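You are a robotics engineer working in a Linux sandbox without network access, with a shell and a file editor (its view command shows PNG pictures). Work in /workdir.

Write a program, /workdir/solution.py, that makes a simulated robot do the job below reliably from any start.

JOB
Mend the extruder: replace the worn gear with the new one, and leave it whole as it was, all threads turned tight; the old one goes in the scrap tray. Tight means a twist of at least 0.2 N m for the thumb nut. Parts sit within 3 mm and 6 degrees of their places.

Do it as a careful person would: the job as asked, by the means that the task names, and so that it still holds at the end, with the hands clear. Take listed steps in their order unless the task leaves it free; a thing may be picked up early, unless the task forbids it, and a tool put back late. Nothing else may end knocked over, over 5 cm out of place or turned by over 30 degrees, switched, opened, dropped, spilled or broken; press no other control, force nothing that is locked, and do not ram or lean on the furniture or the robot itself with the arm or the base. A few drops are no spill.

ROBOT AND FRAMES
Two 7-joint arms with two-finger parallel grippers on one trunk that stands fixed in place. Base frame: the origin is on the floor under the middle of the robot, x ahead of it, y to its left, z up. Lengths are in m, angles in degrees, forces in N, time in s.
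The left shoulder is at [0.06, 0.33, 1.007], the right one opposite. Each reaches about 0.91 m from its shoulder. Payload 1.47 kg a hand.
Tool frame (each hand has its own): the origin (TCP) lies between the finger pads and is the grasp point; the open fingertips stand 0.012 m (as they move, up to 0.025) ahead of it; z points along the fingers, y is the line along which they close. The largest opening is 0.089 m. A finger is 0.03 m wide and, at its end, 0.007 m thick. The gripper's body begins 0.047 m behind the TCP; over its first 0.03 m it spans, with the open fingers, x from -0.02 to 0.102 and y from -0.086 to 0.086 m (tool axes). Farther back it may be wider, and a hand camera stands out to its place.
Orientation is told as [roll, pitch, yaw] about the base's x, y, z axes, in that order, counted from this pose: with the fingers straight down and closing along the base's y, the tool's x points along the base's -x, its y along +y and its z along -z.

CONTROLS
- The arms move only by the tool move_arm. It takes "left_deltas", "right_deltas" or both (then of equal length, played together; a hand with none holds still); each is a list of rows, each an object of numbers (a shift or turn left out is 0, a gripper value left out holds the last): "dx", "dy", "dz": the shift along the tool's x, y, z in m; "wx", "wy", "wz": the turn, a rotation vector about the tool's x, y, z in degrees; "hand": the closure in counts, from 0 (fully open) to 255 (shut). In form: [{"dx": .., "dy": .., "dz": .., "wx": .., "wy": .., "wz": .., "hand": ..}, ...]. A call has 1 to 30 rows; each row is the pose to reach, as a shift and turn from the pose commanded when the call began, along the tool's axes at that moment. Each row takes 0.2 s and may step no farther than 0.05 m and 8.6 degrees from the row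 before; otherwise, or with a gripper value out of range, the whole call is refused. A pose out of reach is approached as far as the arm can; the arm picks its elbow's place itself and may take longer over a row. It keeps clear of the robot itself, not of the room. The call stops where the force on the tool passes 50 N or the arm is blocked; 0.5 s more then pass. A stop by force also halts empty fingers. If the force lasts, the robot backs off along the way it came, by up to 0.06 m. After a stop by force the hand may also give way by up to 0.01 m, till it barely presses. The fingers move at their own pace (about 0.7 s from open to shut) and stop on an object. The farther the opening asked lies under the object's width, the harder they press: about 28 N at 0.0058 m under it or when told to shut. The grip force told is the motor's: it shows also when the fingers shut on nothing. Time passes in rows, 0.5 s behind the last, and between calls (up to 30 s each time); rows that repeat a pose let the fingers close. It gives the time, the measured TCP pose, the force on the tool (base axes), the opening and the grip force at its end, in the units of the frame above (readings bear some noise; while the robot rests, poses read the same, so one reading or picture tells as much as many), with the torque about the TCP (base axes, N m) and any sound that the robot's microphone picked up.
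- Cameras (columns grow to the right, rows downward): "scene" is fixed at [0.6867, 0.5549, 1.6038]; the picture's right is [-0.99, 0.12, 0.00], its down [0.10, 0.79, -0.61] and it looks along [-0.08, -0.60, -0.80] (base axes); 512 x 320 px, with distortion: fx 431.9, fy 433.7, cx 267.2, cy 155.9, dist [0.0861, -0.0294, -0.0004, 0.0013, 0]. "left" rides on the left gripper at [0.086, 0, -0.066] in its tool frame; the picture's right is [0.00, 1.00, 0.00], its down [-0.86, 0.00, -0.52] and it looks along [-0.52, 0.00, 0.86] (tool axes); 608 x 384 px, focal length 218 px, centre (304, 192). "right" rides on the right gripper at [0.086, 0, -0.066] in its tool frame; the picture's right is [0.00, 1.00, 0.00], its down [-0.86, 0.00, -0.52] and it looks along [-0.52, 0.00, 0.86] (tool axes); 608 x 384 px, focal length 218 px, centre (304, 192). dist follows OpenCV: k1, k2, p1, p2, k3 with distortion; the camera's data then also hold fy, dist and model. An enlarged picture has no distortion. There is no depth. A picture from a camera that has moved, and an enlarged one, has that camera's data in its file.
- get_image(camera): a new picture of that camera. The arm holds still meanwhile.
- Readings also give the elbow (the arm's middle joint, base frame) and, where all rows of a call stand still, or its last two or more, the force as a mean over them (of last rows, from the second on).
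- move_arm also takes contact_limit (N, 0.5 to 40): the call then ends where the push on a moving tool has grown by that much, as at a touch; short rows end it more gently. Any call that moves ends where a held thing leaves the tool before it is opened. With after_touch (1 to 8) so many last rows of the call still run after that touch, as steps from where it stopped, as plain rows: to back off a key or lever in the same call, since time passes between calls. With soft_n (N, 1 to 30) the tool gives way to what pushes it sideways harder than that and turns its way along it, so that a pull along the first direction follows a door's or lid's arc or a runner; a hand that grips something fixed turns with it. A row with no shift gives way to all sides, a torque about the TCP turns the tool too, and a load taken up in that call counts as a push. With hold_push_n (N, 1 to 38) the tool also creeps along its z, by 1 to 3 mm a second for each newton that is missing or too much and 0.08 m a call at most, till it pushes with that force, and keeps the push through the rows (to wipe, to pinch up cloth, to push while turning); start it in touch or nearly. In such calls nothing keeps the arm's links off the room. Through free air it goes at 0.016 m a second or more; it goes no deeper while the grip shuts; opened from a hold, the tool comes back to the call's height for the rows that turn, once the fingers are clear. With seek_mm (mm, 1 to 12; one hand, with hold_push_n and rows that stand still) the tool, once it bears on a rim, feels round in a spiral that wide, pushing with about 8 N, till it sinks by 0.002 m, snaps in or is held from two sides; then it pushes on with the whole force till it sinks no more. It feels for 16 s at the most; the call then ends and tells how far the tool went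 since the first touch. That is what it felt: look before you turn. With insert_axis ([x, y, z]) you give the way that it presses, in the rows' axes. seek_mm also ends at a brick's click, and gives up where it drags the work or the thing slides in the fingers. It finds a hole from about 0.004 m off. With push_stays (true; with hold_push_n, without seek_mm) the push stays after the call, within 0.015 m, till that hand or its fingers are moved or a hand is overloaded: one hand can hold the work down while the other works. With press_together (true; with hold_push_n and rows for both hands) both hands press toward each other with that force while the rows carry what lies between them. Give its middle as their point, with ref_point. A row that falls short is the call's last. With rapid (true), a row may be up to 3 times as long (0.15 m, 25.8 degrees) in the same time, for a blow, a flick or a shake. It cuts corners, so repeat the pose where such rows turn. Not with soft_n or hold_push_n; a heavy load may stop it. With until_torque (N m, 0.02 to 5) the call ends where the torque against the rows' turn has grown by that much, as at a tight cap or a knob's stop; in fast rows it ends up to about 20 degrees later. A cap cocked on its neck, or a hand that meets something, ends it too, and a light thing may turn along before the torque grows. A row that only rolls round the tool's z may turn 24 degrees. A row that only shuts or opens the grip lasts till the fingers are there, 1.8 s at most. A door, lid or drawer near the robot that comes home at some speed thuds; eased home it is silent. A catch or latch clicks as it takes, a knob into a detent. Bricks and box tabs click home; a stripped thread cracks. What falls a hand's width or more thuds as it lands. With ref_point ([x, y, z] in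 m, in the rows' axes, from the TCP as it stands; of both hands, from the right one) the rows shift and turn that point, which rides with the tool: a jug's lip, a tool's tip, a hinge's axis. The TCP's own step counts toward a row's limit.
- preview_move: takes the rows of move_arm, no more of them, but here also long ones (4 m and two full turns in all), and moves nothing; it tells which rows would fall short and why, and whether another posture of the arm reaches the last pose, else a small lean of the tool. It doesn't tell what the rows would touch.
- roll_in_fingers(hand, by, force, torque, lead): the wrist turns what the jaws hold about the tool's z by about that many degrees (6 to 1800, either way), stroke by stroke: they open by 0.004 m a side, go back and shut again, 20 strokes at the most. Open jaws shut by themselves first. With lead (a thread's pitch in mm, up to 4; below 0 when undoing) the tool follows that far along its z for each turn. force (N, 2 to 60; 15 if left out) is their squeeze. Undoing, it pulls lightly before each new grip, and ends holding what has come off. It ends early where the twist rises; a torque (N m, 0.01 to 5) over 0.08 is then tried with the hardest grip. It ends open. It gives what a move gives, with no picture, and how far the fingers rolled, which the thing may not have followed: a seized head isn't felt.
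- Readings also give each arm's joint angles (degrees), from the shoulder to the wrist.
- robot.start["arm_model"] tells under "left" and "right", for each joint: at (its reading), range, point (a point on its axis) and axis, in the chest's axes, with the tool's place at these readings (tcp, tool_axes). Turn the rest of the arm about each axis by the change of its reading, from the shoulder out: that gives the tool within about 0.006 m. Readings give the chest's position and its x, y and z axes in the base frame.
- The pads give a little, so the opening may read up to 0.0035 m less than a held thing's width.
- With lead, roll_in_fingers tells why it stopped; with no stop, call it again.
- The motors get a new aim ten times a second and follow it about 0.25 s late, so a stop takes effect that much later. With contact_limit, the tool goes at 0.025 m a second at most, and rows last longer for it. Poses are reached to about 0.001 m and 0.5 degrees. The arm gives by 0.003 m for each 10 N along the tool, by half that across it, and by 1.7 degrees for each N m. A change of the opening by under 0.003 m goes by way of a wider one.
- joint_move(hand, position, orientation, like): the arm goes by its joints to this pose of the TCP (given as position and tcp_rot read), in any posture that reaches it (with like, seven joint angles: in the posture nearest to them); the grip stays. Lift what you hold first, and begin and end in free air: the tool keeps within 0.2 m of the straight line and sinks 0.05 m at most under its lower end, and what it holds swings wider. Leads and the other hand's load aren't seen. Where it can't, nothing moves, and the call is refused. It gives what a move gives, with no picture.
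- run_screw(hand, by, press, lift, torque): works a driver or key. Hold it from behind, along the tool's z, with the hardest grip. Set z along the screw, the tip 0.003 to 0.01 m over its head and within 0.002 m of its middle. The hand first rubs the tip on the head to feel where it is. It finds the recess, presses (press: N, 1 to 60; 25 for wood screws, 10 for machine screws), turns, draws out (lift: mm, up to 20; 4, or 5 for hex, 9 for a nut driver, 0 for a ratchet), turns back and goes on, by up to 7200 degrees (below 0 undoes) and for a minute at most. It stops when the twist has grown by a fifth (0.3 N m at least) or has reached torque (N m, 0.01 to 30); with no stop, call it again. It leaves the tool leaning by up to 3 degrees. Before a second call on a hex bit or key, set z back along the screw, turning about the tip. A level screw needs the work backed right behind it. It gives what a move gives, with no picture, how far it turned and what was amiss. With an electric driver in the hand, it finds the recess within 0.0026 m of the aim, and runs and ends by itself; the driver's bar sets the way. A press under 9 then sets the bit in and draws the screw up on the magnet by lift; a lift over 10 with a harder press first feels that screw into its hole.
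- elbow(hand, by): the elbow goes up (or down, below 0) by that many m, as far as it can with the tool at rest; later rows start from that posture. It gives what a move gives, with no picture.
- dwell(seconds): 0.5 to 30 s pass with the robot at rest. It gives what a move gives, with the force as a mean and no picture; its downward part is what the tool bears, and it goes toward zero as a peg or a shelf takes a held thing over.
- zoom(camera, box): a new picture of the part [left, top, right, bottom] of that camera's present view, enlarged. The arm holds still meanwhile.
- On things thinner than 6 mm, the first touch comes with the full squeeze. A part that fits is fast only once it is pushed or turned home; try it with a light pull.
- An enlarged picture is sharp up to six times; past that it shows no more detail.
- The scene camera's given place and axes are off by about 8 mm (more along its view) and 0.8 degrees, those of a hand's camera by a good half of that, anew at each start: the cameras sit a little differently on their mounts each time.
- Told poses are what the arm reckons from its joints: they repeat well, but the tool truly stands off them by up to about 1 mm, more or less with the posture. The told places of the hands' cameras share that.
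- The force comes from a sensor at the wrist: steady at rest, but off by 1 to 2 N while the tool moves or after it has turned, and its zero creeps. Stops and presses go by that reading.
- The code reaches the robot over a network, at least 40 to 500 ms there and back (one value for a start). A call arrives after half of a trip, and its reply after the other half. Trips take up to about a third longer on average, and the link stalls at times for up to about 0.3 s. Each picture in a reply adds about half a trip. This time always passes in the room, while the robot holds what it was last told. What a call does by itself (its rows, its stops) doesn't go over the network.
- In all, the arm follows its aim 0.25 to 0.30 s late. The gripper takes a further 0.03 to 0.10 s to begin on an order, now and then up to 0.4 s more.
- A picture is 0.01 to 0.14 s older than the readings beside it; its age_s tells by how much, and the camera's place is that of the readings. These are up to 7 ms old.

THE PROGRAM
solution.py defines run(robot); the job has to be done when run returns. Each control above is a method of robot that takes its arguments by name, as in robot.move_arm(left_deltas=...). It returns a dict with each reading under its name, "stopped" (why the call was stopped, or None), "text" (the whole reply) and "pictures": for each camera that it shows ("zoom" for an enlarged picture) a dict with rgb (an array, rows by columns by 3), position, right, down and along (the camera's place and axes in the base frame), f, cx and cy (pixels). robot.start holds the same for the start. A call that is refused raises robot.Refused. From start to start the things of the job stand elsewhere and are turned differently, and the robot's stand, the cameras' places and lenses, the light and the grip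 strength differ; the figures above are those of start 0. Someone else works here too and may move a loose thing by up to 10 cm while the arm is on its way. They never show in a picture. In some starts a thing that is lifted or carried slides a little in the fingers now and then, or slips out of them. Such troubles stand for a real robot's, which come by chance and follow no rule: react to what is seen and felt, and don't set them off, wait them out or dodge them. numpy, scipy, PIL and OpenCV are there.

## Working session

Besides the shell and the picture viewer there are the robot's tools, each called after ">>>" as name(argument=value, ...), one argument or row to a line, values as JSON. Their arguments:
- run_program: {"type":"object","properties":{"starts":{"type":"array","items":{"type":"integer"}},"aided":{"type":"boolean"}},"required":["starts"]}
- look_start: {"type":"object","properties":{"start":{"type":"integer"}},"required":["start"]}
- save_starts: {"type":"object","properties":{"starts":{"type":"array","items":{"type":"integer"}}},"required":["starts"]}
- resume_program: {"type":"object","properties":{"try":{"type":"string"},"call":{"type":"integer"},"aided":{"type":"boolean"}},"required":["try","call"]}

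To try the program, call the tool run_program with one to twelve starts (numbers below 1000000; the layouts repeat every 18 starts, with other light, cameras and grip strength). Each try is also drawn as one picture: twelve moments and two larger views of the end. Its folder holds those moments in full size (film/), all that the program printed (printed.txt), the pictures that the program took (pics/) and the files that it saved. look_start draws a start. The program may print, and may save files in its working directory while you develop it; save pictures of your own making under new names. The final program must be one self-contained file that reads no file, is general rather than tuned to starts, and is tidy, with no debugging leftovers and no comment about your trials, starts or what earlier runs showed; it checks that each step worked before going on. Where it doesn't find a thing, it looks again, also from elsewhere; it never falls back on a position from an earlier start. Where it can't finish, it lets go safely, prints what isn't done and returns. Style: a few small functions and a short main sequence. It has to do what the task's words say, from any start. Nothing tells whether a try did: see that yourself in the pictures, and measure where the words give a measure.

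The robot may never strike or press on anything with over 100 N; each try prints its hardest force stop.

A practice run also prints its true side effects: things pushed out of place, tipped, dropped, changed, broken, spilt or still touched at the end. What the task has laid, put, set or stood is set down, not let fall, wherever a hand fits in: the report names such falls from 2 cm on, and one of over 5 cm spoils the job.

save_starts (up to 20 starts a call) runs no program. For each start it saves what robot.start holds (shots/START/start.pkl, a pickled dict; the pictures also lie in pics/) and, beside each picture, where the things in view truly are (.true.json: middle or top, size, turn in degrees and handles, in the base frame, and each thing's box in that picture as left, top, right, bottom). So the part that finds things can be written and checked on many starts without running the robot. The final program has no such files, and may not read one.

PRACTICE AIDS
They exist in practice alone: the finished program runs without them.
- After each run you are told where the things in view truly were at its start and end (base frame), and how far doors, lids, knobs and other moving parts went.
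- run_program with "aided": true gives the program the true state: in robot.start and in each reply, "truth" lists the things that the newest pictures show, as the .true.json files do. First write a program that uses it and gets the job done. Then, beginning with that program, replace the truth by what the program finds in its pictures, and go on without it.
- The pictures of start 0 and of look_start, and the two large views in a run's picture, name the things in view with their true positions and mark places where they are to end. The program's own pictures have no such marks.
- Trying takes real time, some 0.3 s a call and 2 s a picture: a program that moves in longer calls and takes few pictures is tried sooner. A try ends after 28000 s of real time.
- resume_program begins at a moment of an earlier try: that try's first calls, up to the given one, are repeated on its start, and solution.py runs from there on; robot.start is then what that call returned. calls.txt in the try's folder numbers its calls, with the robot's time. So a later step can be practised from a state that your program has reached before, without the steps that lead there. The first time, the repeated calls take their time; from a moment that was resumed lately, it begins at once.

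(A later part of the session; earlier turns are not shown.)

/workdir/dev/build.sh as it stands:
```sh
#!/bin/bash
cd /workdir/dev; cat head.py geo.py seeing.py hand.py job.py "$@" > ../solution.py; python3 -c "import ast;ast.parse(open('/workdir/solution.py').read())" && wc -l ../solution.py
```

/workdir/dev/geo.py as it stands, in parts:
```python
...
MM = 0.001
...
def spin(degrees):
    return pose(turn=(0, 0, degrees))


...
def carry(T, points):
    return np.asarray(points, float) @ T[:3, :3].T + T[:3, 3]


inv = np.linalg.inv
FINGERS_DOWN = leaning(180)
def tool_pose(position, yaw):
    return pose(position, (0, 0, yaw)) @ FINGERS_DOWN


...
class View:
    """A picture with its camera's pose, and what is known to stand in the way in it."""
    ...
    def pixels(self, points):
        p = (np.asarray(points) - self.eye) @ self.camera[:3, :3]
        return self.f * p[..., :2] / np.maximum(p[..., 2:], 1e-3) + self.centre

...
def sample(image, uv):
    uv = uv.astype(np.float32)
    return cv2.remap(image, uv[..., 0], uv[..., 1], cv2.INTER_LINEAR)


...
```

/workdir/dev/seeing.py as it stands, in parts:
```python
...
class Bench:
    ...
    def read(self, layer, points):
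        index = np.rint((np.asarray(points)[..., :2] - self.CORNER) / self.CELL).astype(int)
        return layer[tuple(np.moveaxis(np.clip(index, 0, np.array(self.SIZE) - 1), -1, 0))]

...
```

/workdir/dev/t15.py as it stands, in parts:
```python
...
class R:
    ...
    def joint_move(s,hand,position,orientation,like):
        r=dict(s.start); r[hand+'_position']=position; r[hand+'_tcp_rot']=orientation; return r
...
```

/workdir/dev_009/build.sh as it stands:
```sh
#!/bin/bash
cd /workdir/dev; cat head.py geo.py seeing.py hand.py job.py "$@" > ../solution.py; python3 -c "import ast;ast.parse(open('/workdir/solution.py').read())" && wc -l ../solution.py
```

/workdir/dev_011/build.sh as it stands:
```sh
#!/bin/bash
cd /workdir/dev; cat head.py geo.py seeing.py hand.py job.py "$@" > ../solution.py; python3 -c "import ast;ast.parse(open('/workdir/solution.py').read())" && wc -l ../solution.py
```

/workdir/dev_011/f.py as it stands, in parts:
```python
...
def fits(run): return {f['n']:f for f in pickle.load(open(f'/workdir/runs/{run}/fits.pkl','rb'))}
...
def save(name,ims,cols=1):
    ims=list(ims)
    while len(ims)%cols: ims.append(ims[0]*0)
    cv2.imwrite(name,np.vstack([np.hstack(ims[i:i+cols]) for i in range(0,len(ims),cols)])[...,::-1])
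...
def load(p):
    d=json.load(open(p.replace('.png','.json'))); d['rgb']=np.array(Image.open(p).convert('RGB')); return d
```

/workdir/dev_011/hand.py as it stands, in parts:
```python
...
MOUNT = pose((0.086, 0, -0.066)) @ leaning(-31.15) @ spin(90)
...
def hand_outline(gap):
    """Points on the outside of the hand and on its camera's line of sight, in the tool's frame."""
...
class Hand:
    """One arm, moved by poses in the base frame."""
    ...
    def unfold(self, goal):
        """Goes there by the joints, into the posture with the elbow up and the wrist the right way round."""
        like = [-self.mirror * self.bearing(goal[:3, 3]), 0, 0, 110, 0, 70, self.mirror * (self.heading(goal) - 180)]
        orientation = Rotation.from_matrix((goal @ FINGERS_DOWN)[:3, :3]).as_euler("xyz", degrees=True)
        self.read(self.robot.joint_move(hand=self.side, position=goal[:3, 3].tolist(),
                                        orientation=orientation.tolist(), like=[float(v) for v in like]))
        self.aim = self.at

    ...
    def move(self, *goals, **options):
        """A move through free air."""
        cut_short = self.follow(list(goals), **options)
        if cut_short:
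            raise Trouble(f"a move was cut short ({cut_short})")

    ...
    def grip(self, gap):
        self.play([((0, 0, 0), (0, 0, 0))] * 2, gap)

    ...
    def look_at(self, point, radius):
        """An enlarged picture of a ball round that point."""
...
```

```bash
cd /workdir/dev; cat dbg.py x2.py ed.py f.py v2.py; cat ../lg.sh ../ov.py; cat t11.py t17.py
```

```text
# ================================================================ logging (development only)
import time as _time, traceback as _tb, pickle as _pickle
np.set_printoptions(precision=1, suppress=True, linewidth=200)
_S = {"n": 0, "truth": {}, "side": "left", "t": 0, "at": None, "fits": []}
_NAMES = {id(NUT): "nut", id(COVER): "cover", id(GEAR): "gear", id(BANDED_GEAR): "worn", id(EXTRUDER): "extruder"}


class _Logged:
    def __init__(self, robot):
        self._r, self.start, self.Refused = robot, robot.start, robot.Refused

    def __getattr__(self, name):
        def call(**kw):
            r = getattr(self._r, name)(**kw)
            _S["n"] += 1
            for t in r.get("truth", []) or []:
                if "centre" in t: _S["truth"][t["name"]] = (t["centre"], t["yaw"], t["tilt"])
            side = kw.get("hand") or ("left" if "left_deltas" in kw else "right" if "right_deltas" in kw else _S["side"])
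            if name in ("zoom", "get_image"):
                return r
            _S["side"], _S["t"] = side, r["time"]
            g = lambda k: r[side + "_" + k]
            rows = kw.get(side + "_deltas", [{}]); last = rows[-1]
            opts = {k: v for k, v in kw.items() if "deltas" not in k and k not in ("like", "hand", "position", "orientation")}
            who = "<".join(f.name for f in _tb.extract_stack()[-2:-8:-1] if f.name not in ("play", "follow", "move", "<lambda>", "run", "_run", "wrapped"))
            print(f"  #{_S['n']} t{r['time']:.0f} {who[:34]} n{len(rows)} h{rows[0].get('hand','')} {opts or ''} p{np.array(g('position'))*1000} r{g('tcp_rot')} F{g('contact_force')} Mz{g('moment')[2]} gap{g('finger_gap')*1000:.1f}"
                  + (f" STOP {r['stopped'][:130]}" if r["stopped"] else "")
                  + "".join(" !" + l[:150] for l in r["text"].split("\n") if "reach" in l or "sound" in l.lower() or "heard" in l or "microphone" in l))
            return r
        return call


_locate = locate
def locate(view, shape, T, reach, depth, freedom, turns=(np.eye(4),)):
    t0 = _time.process_time()
    R, share = _locate(view, shape, T, reach, depth, freedom, turns)
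    name = _NAMES.get(id(shape), "fingers")
    who = "<".join(f.name for f in _tb.extract_stack()[-2:-6:-1] if f.name not in ("measure", "wrapped", "recognise"))
    key = {"nut": ["thumb nut"], "cover": ["gear cover"], "gear": ["new gear"], "worn": ["worn gear"], "extruder": ["extruder"]}.get(name, [])
    true = [_S["truth"][k] for k in key if k in _S["truth"]]
    true = min(true, key=lambda t: np.linalg.norm(np.array(t[0]) - R[:3, 3])) if true else None
    H = inv(_S['hand'].at) @ R
    txt = f"FIT #{_S['n']} {name} {who} share {share:.2f} at {R[:3,3]*1000} yaw {yaw_of(R):.1f} lean {lean_of(R):.1f} moved {(R-T)[:3,3]*1000} intool {H[:3,3]*1000}"
    print(txt, f"true {true}" if true else "", f"cpu {_time.process_time()-t0:.1f} bias {_S['hand'].bias*1000}")
    if not _S["fits"] or _S["fits"][-1]["n"] != _S["n"] or _S["fits"][-1]["share"] < share: _S["fits"].append(dict(n=_S["n"], name=name, who=who, camera=view.camera, tool=_S['hand'].at, at=_S["at"], f=view.f, centre=view.centre, guess=T, R=R, share=share, reach=reach, depth=depth,
                           freedom=freedom, turns=turns, gap=_S["gap"], true=true, others=[(_NAMES.get(id(s), "fingers"), P) for s, P in view.in_the_way],
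                           png=cv2.imencode(".png", view.rgb)[1].tobytes()))
    return R, share


_read = Hand.read
def _logged_read(self, reply):
    _read(self, reply); _S["at"], _S["gap"], _S["hand"] = self.at, float(self.gap), self
Hand.read = _logged_read

_init = Trouble.__init__
def _trouble(self, *a):
    if _S.get("cell"): _S.setdefault("maps", {})[_S["n"]] = (_S["cell"].bench.kind.astype(np.uint8), _S["cell"].bench.height, [(p.at, p.seated) for p in _S["cell"].parts], _S["cell"].extruder.at, list(_S["cell"].bumps), _S["cell"].hand and (_S["cell"].hand.side, _S["cell"].hand.aim, _S["cell"].hand.shoulder))
    _init(self, *a); print("TROUBLE", str(a[0])[:90], " ".join(f"{k[:5]}{v}".replace(" ", "") for k, v in _S["truth"].items() if k in ("thumb nut", "gear cover", "new gear", "worn gear", "extruder")))
Trouble.__init__ = _trouble

_cinit = Cell.__init__
def _cell(self, robot):
    _cinit(self, robot); _S["cell"] = self
Cell.__init__ = _cell

_run = run
def run(robot):
    import sys as _sys
    _out = _sys.stdout; _sys.stdout = _log = open("log.txt", "w", buffering=1)
    try:
        _run(_Logged(robot))
    except Exception:
        _tb.print_exc(file=_log)
    finally:
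        _sys.stdout = _out; _log.close()
        _lines = open("log.txt").read().split("\n")
        for _l in [l for l in _lines if not l.startswith(("  #", "FIT", "TROUBLE")) and l][-3:]: print(_l[:110])
        _pickle.dump(_S["fits"], open("fits.pkl", "wb"))
        _pickle.dump(_S.get("maps", {}), open("maps.pkl", "wb"))
        print("END t", _S["t"], "calls", _S["n"])


# ================================================================ test harness (development only)
import random as _random
_rng, _MODE = _random.Random(), "drop"
_NUT_F = [disc(13, -7, 2, sides=12), disc(7, 2, 7), disc(3.3, 7, 7.01), disc(3.3, -7.01, -7)]
_GEAR_F = [disc(9, -9.4, 0), disc(8.4, -10, -9.4), disc(10, 0, 10), disc(2.75, 10, 10.01), disc(2.75, -10.01, -10)]
_COVER_F = [block(68, 52, -4, 4, clear=True), disc(3.5, -4, 4, (24, 17), clear=True), disc(3.5, -4, 4, (-24, -17), clear=True)]
_NAMES.update({id(_COVER_F): 'cover', id(_NUT_F): "nut", id(_GEAR_F): "gear"})


def _swap(part, shape, holds):
    part.shape, part.holds = shape, np.array(holds) * MM
    part.corners = np.concatenate([p.starts for p in shape])


def _flip_test(cell):
    for part, F, hf, N, hn in ((cell.cover, _COVER_F, (0, 0), COVER, (0, 0)), (cell.nut, _NUT_F, (-2.5, -2.5), NUT, (2.5, 2.5)), (cell.new_gear, _GEAR_F, (-5, 5), GEAR, (5, -5))):
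        print("TEST flipping", part.name)
        _swap(part, F, hf); part.at = part.at @ leaning(180)
        attempt(cell, lambda c: lay_aside(c, part), 4)
        _swap(part, N, hn); part.at = None
        print("TEST righting", part.name, _S["truth"].get({"cover": "gear cover"}.get(part.name, part.name)))
        attempt(cell, lambda c: lay_aside(c, part), 4)
        print("TEST righted", part.name, _S["truth"].get({"cover": "gear cover"}.get(part.name, part.name)))


def _tight_test(cell):
    approach(cell, cell.nut, heading=315); close_on(cell, cell.nut); cell.hand.rise(-PRESS)
    out = []
    for k in range(30):
        turn_nut(cell, 1.5); out.append(f"{cell.hand.moment[2]:.2f}/{_S['truth']['thumb nut'][1]:.0f}")
        if cell.hand.moment[2] > 0.42: break
    print("TEST twist", " ".join(out[-11:]))
    cell.hand.grip(cell.nut.opening); cell.hand.rise(0.035)


_D = {"cell": None, "due": None, "done": {}, "lateral": False}
_lift = lift
def lift(cell, part):
    _D["cell"], _D["due"] = cell, None
    if _MODE == "drop" and _D["done"].get(part.name, 0) < 1 and _rng.random() < (0.6 if part in (cell.nut, cell.cover) else 0.9):
        _D["lateral"] = _rng.random() < 0.65
        _D["due"] = _S["t"] + _rng.uniform(0, 12)
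    return _lift(cell, part)


_play = Hand.play
def _dropping_play(self, steps, gap=None, **options):
    cell = _D["cell"]
    if cell and cell.held and _D["due"] is not None and gap is None and len(steps) > 2:
        sideways = np.linalg.norm((self.aim[:3, :3] @ steps[-1][0])[:2]) > 0.05
        if sideways if _D["lateral"] else _S["t"] + 0.2 * len(steps) + 1 > _D["due"]:
            _D["due"] = None; _D["done"][cell.held.name] = 1
            k = _rng.randrange(len(steps))
            rows = [dict(zip(("dx", "dy", "dz", "wx", "wy", "wz"), map(float, np.r_[step]))) for step in steps]
            rows[k]["hand"] = int(255 * (1 - (cell.held.width + 0.012) / FULL_GAP))
            print("TEST drop", cell.held.name, "near", carry(self.aim, steps[k][0]) * 1000)
            self.read(self.robot.move_arm(**{f"{self.side}_deltas": rows})); self.aim = self.at
            if self.at[2, 3] < 0.87: _play(self, [(self.at[2, :3] * 0.03, (0, 0, 0))])
            self.grip(0)
            return "the held thing left the tool"
    return _play(self, steps, gap, **options)
Hand.play = _dropping_play

_note = Cell.note
def _logged_note(self, part, at):
    if part.at is None: print("TEST found", part.name, at[:3, 3] * 1000, f"tilt {lean_of(at):.0f}", _S["truth"].get({"cover": "gear cover"}.get(part.name, part.name)))
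    _note(self, part, at)
Cell.note = _logged_note

_FLIPS = [[0.3956, 0.2398, 1.1087], [0.3817, 0.0882, 1.0918], [0.3405, 0.1949, 1.1089], [0.4284, 0.1764, 1.0041]]
_run2 = run
def run(robot):
    global _MODE
    _rng.seed(int(robot.start["pictures"]["scene"]["rgb"].sum()) + _SEED)
    if any(np.allclose(robot.start["left_position"], p, atol=0.0006) for p in _FLIPS):
        _MODE = "flip"
        STEPS.insert(4, ("flip test", _flip_test))
    _run2(robot)
_SEED = 0
def sub(fn,*pairs):
    s=open('/workdir/dev/'+fn).read()
    for a,b in pairs:
        assert s.count(a)==1,(fn,a,s.count(a)); s=s.replace(a,b)
    open('/workdir/dev/'+fn,'w').write(s)
import pickle, sys
exec(open('/workdir/dev/head.py').read()+open('/workdir/dev/geo.py').read()+open('/workdir/dev/seeing.py').read()+open('/workdir/dev/hand.py').read()+open('/workdir/dev/job.py').read())
np.set_printoptions(precision=1, suppress=True, linewidth=200)
SH={'nut':NUT,'cover':COVER,'gear':GEAR,'worn':BANDED_GEAR,'extruder':EXTRUDER}
def fits(run): return {f['n']:f for f in pickle.load(open(f'/workdir/runs/{run}/fits.pkl','rb'))}
def mkview(f):
    rgb=cv2.imdecode(np.frombuffer(f['png'],np.uint8),1)
    c=f['camera']
    v=View(dict(rgb=rgb,f=f['f'],cx=f['centre'][0]+.5,cy=f['centre'][1]+.5,position=c[:3,3],right=c[:3,0],down=c[:3,1],along=c[:3,2]))
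    v.in_the_way=[(SH.get(n) or fingers(f['gap']),P) for n,P in f['others']]
    return v
def drawn(v,items,k=2):
    im=cv2.resize(v.rgb,None,fx=k,fy=k,interpolation=cv2.INTER_CUBIC)
    for shape,T,col in items:
        p,_=v.edges(shape,T,5)
        for u in (v.pixels(carry(T,p))+.5)*k: cv2.circle(im,(int(u[0]),int(u[1])),1,col,-1)
    return im
def save(name,ims,cols=1):
    ims=list(ims)
    while len(ims)%cols: ims.append(ims[0]*0)
    cv2.imwrite(name,np.vstack([np.hstack(ims[i:i+cols]) for i in range(0,len(ims),cols)])[...,::-1])
import glob,json
from PIL import Image
def load(p):
    d=json.load(open(p.replace('.png','.json'))); d['rgb']=np.array(Image.open(p).convert('RGB')); return d
exec(open('/workdir/dev/f.py').read())
ims=[]
for a in sys.argv[1:]:
    r,n=a.split(':'); f=fits(r)[int(n)]; v=mkview(f)
    v.rgb=(255*(v.rgb/255)**.7).astype(np.uint8)
    im=drawn(v,[(SH[f['name']],f['R'],(0,255,255))]+[(SH[n],P,(255,0,255)) for n,P in f['others'] if n in SH],1); cv2.putText(im,a+' %.2f'%f['share'],(5,20),0,.7,(255,255,255),2); ims.append(cv2.resize(im,None,fx=.8,fy=.8,interpolation=cv2.INTER_AREA))
save('/tmp/a.png',ims,3)
#!/bin/bash
# usage: lg.sh run [from_call] [to_call]
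python3 - "$@" <<'PY'
import re,sys
run=sys.argv[1]; a=int(sys.argv[2]) if len(sys.argv)>2 else 0; b=int(sys.argv[3]) if len(sys.argv)>3 else 10**9
n=0; best=None
def flush():
    global best
    if best: print(best[1])
    best=None
R=lambda m:'['+' '.join('%d'%round(float(x)) for x in re.findall(r'-?[\d.]+',m.group(0)))+']'
for l in open(f'/workdir/runs/{run}/log.txt'):
    l=l.rstrip('\n'); m=re.match(r'\s*(?:FIT )?#(\d+)',l)
    if m:
        k=int(m.group(1))
        if k!=n: flush()
        n=k
    if not a<=n<=b or l.startswith('Mishap'): continue
    if l.startswith('TROUBLE'): flush(); print(l.split(' newg(')[0][:80]); continue
    if l.startswith('  #'):
        l=l.replace('_dropping_play<','').replace('feel<','')
        l=re.sub(r' t\d+ (\w+(<\w+)?)\S* n\d+ h\d* *(\{.*?\})?',r' \1',l)
        l=re.sub(r'(?<= [prF])\[[^\]]*\]',R,l).replace(' F[0 0 0]',''); l=re.sub(r' Mz\S+','',l)
    for p,r in (('stopped in row','row'),(r'the force on the tool changed by as much as was asked.*','touch'),(r' cpu .*',''),(r'\((left|right) hand\)',''),(r'!(left|right) hand out of reach, approached as far as the arm can:','!OOR'),(r' moved \[[^\]]*\]',''),(r'(?<=\w)<\S+(?= share)',''),(r'\s+',' '),(r', ',','),(r'\[ ','['),(r'\b0\.','.'),('; the commanded pose.*','')):
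        l=re.sub(p,r,l)
    if l.startswith('FIT'):
        s=float(re.search(r'share (\S+)',l).group(1))
        if not best or s>best[0]: best=(s,l[4:].replace('share ',''))
    else:
        flush(); print(l[:170].strip())
flush()
PY
import re,sys
for run in sys.argv[1:]:
    print('==',run); n=0; last=None; rep=0
    for l in open(f'/workdir/runs/{run}/log.txt'):
        m=re.match(r'\s*(?:FIT )?#(\d+)',l)
        if m: n=int(m.group(1)); continue
        if l.startswith('TROUBLE'):
            head=l[8:].split(' newg(')[0].split(' gear([')[0][:48]
            key={'thumb':'thumb','cover':' gear ?','worn':'worn ?','new':'newg'}
            t=[re.search(v+r'\(\[[^)]*\)',l) for k,v in key.items() if k in head]
            s=head.replace('the ','')+' '+' '.join(re.sub(r'\b0\.','.',x.group(0)) for x in t if x)
        elif l.startswith('TEST'): s=re.sub(r'\s+',' ',l.strip())[5:].replace(', ',',').replace('[0.','[.').replace(',0.',',.')
        elif l.startswith(('Traceback','  File')) or 'Error' in l: s=l.strip()
        else: continue
        if s==last: rep+=1; continue
        if rep: print(f'   x{rep+1}')
        rep=0; last=s; print(n,s)
    if rep: print(f'   x{rep+1}')
from f import *
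import time
class R:
    Refused=RuntimeError
    def __init__(s,st): s.start=st
    def joint_move(s,hand,position,orientation,like):
        r=dict(s.start); r[hand+'_position']=position; r[hand+'_tcp_rot']=orientation; return r
for k in range(18):
    st=pickle.load(open(f'/workdir/shots/{k}/start.pkl','rb'))
    cell=Cell(R(st)); t=time.time(); choose_hand(cell)
    T={}
    for p in glob.glob(f'/workdir/shots/{k}/pics/*.true.json'):
        tr=json.load(open(p)); tr=tr if isinstance(tr,list) else tr.get('things',tr)
        T.update({t['name']:t for t in tr})
    if 'new gear' not in T or 'gear cover' not in T: print(k,'skip'); continue
    ex=T['gear cover']; c=np.array(ex.get('centre',ex.get('middle')))
    print(k,cell.hand.side,(cell.middle-c)[:2]*1000,end=' ')
    cell.place_extruder(pose((c[0],c[1],0.8),(0,0,ex['yaw'])))
    for p in (cell.nut,cell.cover,cell.worn_gear): p.seated=True; p.at=cell.seat(p)
    g=np.array(T['new gear']['centre']); cell.note(cell.new_gear,pose(g))
    for p in (cell.nut,cell.cover,cell.worn_gear,cell.new_gear):
        t=time.time(); G=grasp_of(cell,p,45 if p is cell.nut else None); H=inv(G)@p.at
        print(f'| lean {lean_of(G@FINGERS_DOWN):.0f} h{cell.hand.heading(G):.0f} {H[:3,3]*1000} c{cell.costs([G],p)[0]:.0f} {time.time()-t:.1f}s',end=' ')
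        if p is not cell.new_gear: p.at=None; p.seated=False
    print()
from t16 import *
if 1:
  for k,run in ((0,'011_start18'),(5,'011_start23'),(12,'011_start30')):
    cell=full(k,run); print(); h=cell.hand
    for p,tilt,z in ((cell.cover,180,.004),(cell.nut,180,.007),(cell.new_gear,180,.01)):
      p.at=pose(np.r_[cell.free_spot(p,False),.74+z],(0,0,20))@leaning(tilt)
      for i in range(4):
        G=grasp_of(cell,p,None); cell.held=p; cell.in_hand=inv(G)@p.at; h.at=h.aim=G
        spot=cell.free_spot(p,lean_of(cell.in_hand@FINGERS_DOWN)>35); P=placing(cell,spot,.74); at=P@cell.in_hand
        sl=lambda T:np.degrees(np.arctan2(T[2,0],-T[2,2]))
        print(k,p.name,f'grasp lean {sl(G):.0f} h{h.heading(G):.0f} c{cell.costs([G],p)[0]:.0f} in_hand {cell.in_hand[:3,3]*1000} -> spot {spot*1000} r{np.linalg.norm(spot-h.shoulder[:2]):.2f} lean {sl(P):.0f} h{h.heading(P):.0f} c{cell.costs([P],p)[0]:.0f} over {h.overreach(P)*1000:.0f} tilt {lean_of(at):.0f} z{at[2,3]*1000:.0f}')
        cell.held=None; h.at=h.aim=P
        t=lean_of(at)
        if t<20: break
        if p is cell.cover and 60<t<120:
            p.at=at; G=grasp_of(cell,p,h.heading(P)); print('   regrip',sl(G),h.heading(G),(G-P)[:3,3]*1000); h.aim=G
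            continue
        if 60<t<120: at=at@leaning(0); at=pose(at[:3,3],np.cross(UP,at[:3,2])/np.linalg.norm(np.cross(UP,at[:3,2]))*(90-t))@pose(turn=turn_of(at))
        p.at=at
      p.at=None
```

```bash
cd /workdir/dev; cat > x3.py <<'EOF'


def run(robot):
    import pickle
    L, R = Hand(robot, "left"), Hand(robot, "right")
    cam = np.eye(4)
    cam[:3, :3] = np.c_[(-1, 0, 0), (0, 0, -1), (0, -1, 0)]
    cam[:3, 3] = (0.5, 0.27, 1.05)
    goal = cam @ inv(MOUNT)
    for c in (cam, cam @ spin(180), cam @ spin(90), cam @ spin(-90)):
        try:
            g = c @ inv(MOUNT)
            o = Rotation.from_matrix((g @ FINGERS_DOWN)[:3, :3]).as_euler("xyz", degrees=True)
            R.unfold(tool_pose((0.5, -0.17, 0.95), 180))
            L.read(robot.joint_move(hand="left", position=g[:3, 3].tolist(), orientation=o.tolist()))
            L.aim = L.at
            break
        except robot.Refused as e:
            print(e)
    out = []
    for yaw, gap in ((180, 0.04), (90, 0.04), (270, 0.04), (90, 0.066)):
        R.move(tool_pose((0.5, -0.17, 0.95), yaw), gap=gap)
        R.grip(gap)
        v = L.look_at(carry(R.at, (0, 0, -0.10)), 0.16)
        out.append(dict(rgb=v.rgb, camera=v.camera, f=v.f, centre=v.centre, tool=R.at, gap=R.gap))
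    pickle.dump(out, open("grip.pkl", "wb"))
EOF
./build.sh x3.py
```

```text
1346 ../solution.py
```

>>> run_program(
  starts=[0],
  aided=true,
)

```text
start 0: the program ran to its end; ended at 31 s after 16 calls; force stops 0; side effects: none; picture: runs/013_start0/film.png
truly, at the start (base frame, m): new gear middle [0.71, 0.143, 0.75], turned 166.0 degrees; gear cover middle [0.677, 0.058, 0.826], turned -135.0 degrees; thumb nut middle [0.706, 0.063, 0.837], turned -135.0 degrees; worn gear middle [0.677, 0.058, 0.81], turned -135.0 degrees; scrap tray top [0.603, -0.059, 0.744], turned -135.0 degrees; scrap tray middle [0.603, -0.059, 0.749], turned -135.0 degrees
truly, at the end (base frame, m): new gear middle [0.71, 0.143, 0.75], turned 166.0 degrees; gear cover middle [0.677, 0.058, 0.826], turned -135.0 degrees; thumb nut middle [0.706, 0.063, 0.837], turned -135.0 degrees; worn gear middle [0.677, 0.058, 0.81], turned -135.0 degrees; scrap tray top [0.603, -0.059, 0.744], turned -135.0 degrees; scrap tray middle [0.603, -0.059, 0.749], turned -135.0 degrees; extruder middle [0.677, 0.058, 0.788], turned -135.0 degrees; spares tray middle [0.753, 0.179, 0.745], turned -135.0 degrees; extruder leaflet middle [0.909, -0.097, 0.873], turned -137.0 degrees
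it found no way there; nothing moved
```

```bash
cd /workdir/dev; cat > t18.py <<'EOF'
from f import *
out=pickle.load(open('/workdir/runs/013_start0/grip.pkl','rb'))
ims=[]
for o in out:
    c=o['camera']; v=View(dict(rgb=o['rgb'],f=o['f'],cx=o['centre'][0]+.5,cy=o['centre'][1]+.5,position=c[:3,3],right=c[:3,0],down=c[:3,1],along=c[:3,2]))
    T=o['tool']; ax=0 if abs(T[0,0])>.7 else 1
    a=np.arange(-150,150,.5); z=np.arange(-270,40,.5)
    P=np.zeros((len(z),len(a),3)); P[...,ax]=a[None]*MM; P[...,2]=z[:,None]*MM
    im=sample(v.rgb,v.pixels(carry(T,P)))
    im=(255*(im/255)**.55).astype(np.uint8).copy()
    for k in range(-140,150,20):
        cv2.line(im,((k+150)*2,0),((k+150)*2,8),(255,0,0),1); cv2.putText(im,str(k),((k+150)*2-12,20),0,.33,(255,0,0),1)
    for k in range(-260,40,20):
        cv2.putText(im,str(k),(0,(k+270)*2+4),0,.35,(255,0,0),1)
        for j in range(-140,150,20): cv2.circle(im,((j+150)*2,(k+270)*2),1,(255,0,0),-1)
    for p in hand_outline(o['gap']): cv2.circle(im,(int((p[ax]/MM+150)*2),int((p[2]/MM+270)*2)),2,(0,255,255),-1)
    print(ax, carry(inv(T),v.eye)*1000)
    ims.append(im)
save('/tmp/a.png',ims,2)
EOF
python3 t18.py
```

```text
0 [   0.4 -440.3  -98.9]
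1 [-440.2    0.2  -99.6]
1 [439.9  -0.6 -98.6]
1 [-439.9   -1.1  -98.5]
```

View /tmp/a.png

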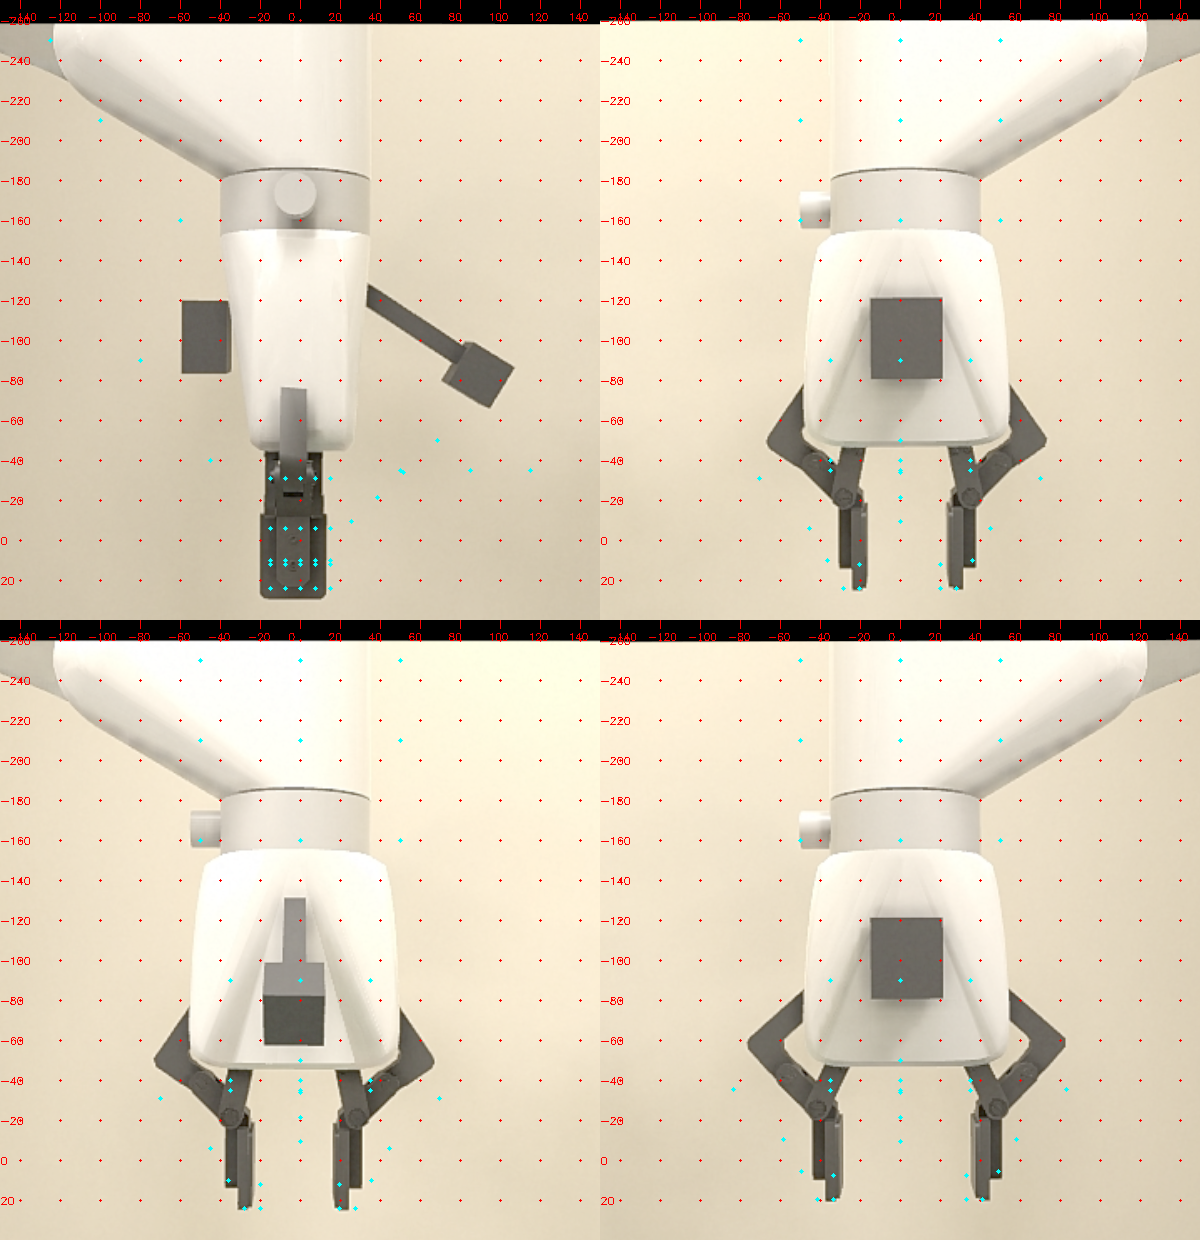

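```bash
cd /workdir
cp -r dev dev_012
python3 - <<'EOF'
import re,glob,pickle,numpy as np
np.set_printoptions(precision=0,suppress=True)
seat=[]
for d in sorted(glob.glob('/workdir/runs/01[12]_*')):
    F={f['n']:f for f in pickle.load(open(d+'/fits.pkl','rb'))}
    for n,f in F.items():
        if f['name']!='cover' or not f['true']: continue
        err=np.linalg.norm(f['R'][:3,3]-f['true'][0])*1000
        if 'find' in f['who']:
            if f['share']>.55 or err<6: print(d[-11:],n,'%.2f'%f['share'],'err %.0f'%err,f['R'][:3,3]*1000,'tilt %.0f'%np.degrees(np.arccos(f['R'][2,2])),'true z',f['true'][0][2],f['true'][2])
        elif 'held' not in f['who'] and abs(f['true'][0][2]-.826)<.002: seat.append(f['share'])
print(np.round(np.percentile(seat,[0,10,50,90])*100))
EOF
```

```text
011_start22 103 0.66 err 18 [508.  47. 733.] tilt 3 true z 0.751 163
011_start22 132 0.67 err 18 [510.  73. 733.] tilt 2 true z 0.751 164
011_start22 162 0.77 err 3 [481.  84. 742.] tilt 3 true z 0.744 180
011_start27 174 0.96 err 3 [412. 110. 745.] tilt 0 true z 0.744 0
011_start29 185 0.96 err 3 [352.  38. 744.] tilt 0 true z 0.744 0
/012_start0 142 0.56 err 504 [975.  56. 750.] tilt 89 true z 0.774 90
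/012_start0 144 0.77 err 211 [675.  53. 826.] tilt 161 true z 0.774 90
/012_start0 179 0.66 err 204 [660.  56. 852.] tilt 163 true z 0.774 90
/012_start0 188 0.91 err 2 [472.  77. 774.] tilt 90 true z 0.774 90
012_start10 171 0.78 err 212 [427.  70. 795.] tilt 167 true z 0.744 180
012_start10 179 0.99 err 3 [304. -94. 742.] tilt 1 true z 0.744 180
012_start10 201 0.99 err 4 [313. 139. 741.] tilt 180 true z 0.744 180
012_start10 216 0.99 err 5 [311. 235. 742.] tilt 179 true z 0.744 180
012_start12 143 0.61 err 188 [484.  17. 793.] tilt 88 true z 0.744 180
012_start12 146 0.99 err 1 [325. 105. 744.] tilt 180 true z 0.744 180
012_start14 111 0.99 err 2 [525.  35. 744.] tilt 0 true z 0.744 0
012_start14 137 0.61 err 179 [540. -74. 860.] tilt 30 true z 0.744 0
012_start14 144 0.97 err 1 [521.  60. 745.] tilt 1 true z 0.744 0
012_start16 109 0.99 err 153 [536. -12. 795.] tilt 180 true z 0.744 0
/012_start2 123 0.89 err 3 [520.  94. 749.] tilt 8 true z 0.751 10
/012_start4 356 0.65 err 34 [476.  89. 713.] tilt 150 true z 0.744 0
/012_start4 358 0.60 err 160 [620.  48. 794.] tilt 30 true z 0.744 0
/012_start4 361 0.96 err 1 [472.  76. 744.] tilt 0 true z 0.744 0
/012_start4 380 0.95 err 2 [420. 162. 743.] tilt 1 true z 0.744 0
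/012_start5 160 0.96 err 2 [400. -17. 744.] tilt 0 true z 0.744 180
/012_start5 182 0.94 err 3 [560.  80. 743.] tilt 179 true z 0.744 179
/012_start9 135 1.00 err 1 [521. 133. 744.] tilt 0 true z 0.744 0
/012_start9 149 1.00 err 1 [521. 133. 744.] tilt 0 true z 0.744 0
[79. 83. 86. 90.]
```

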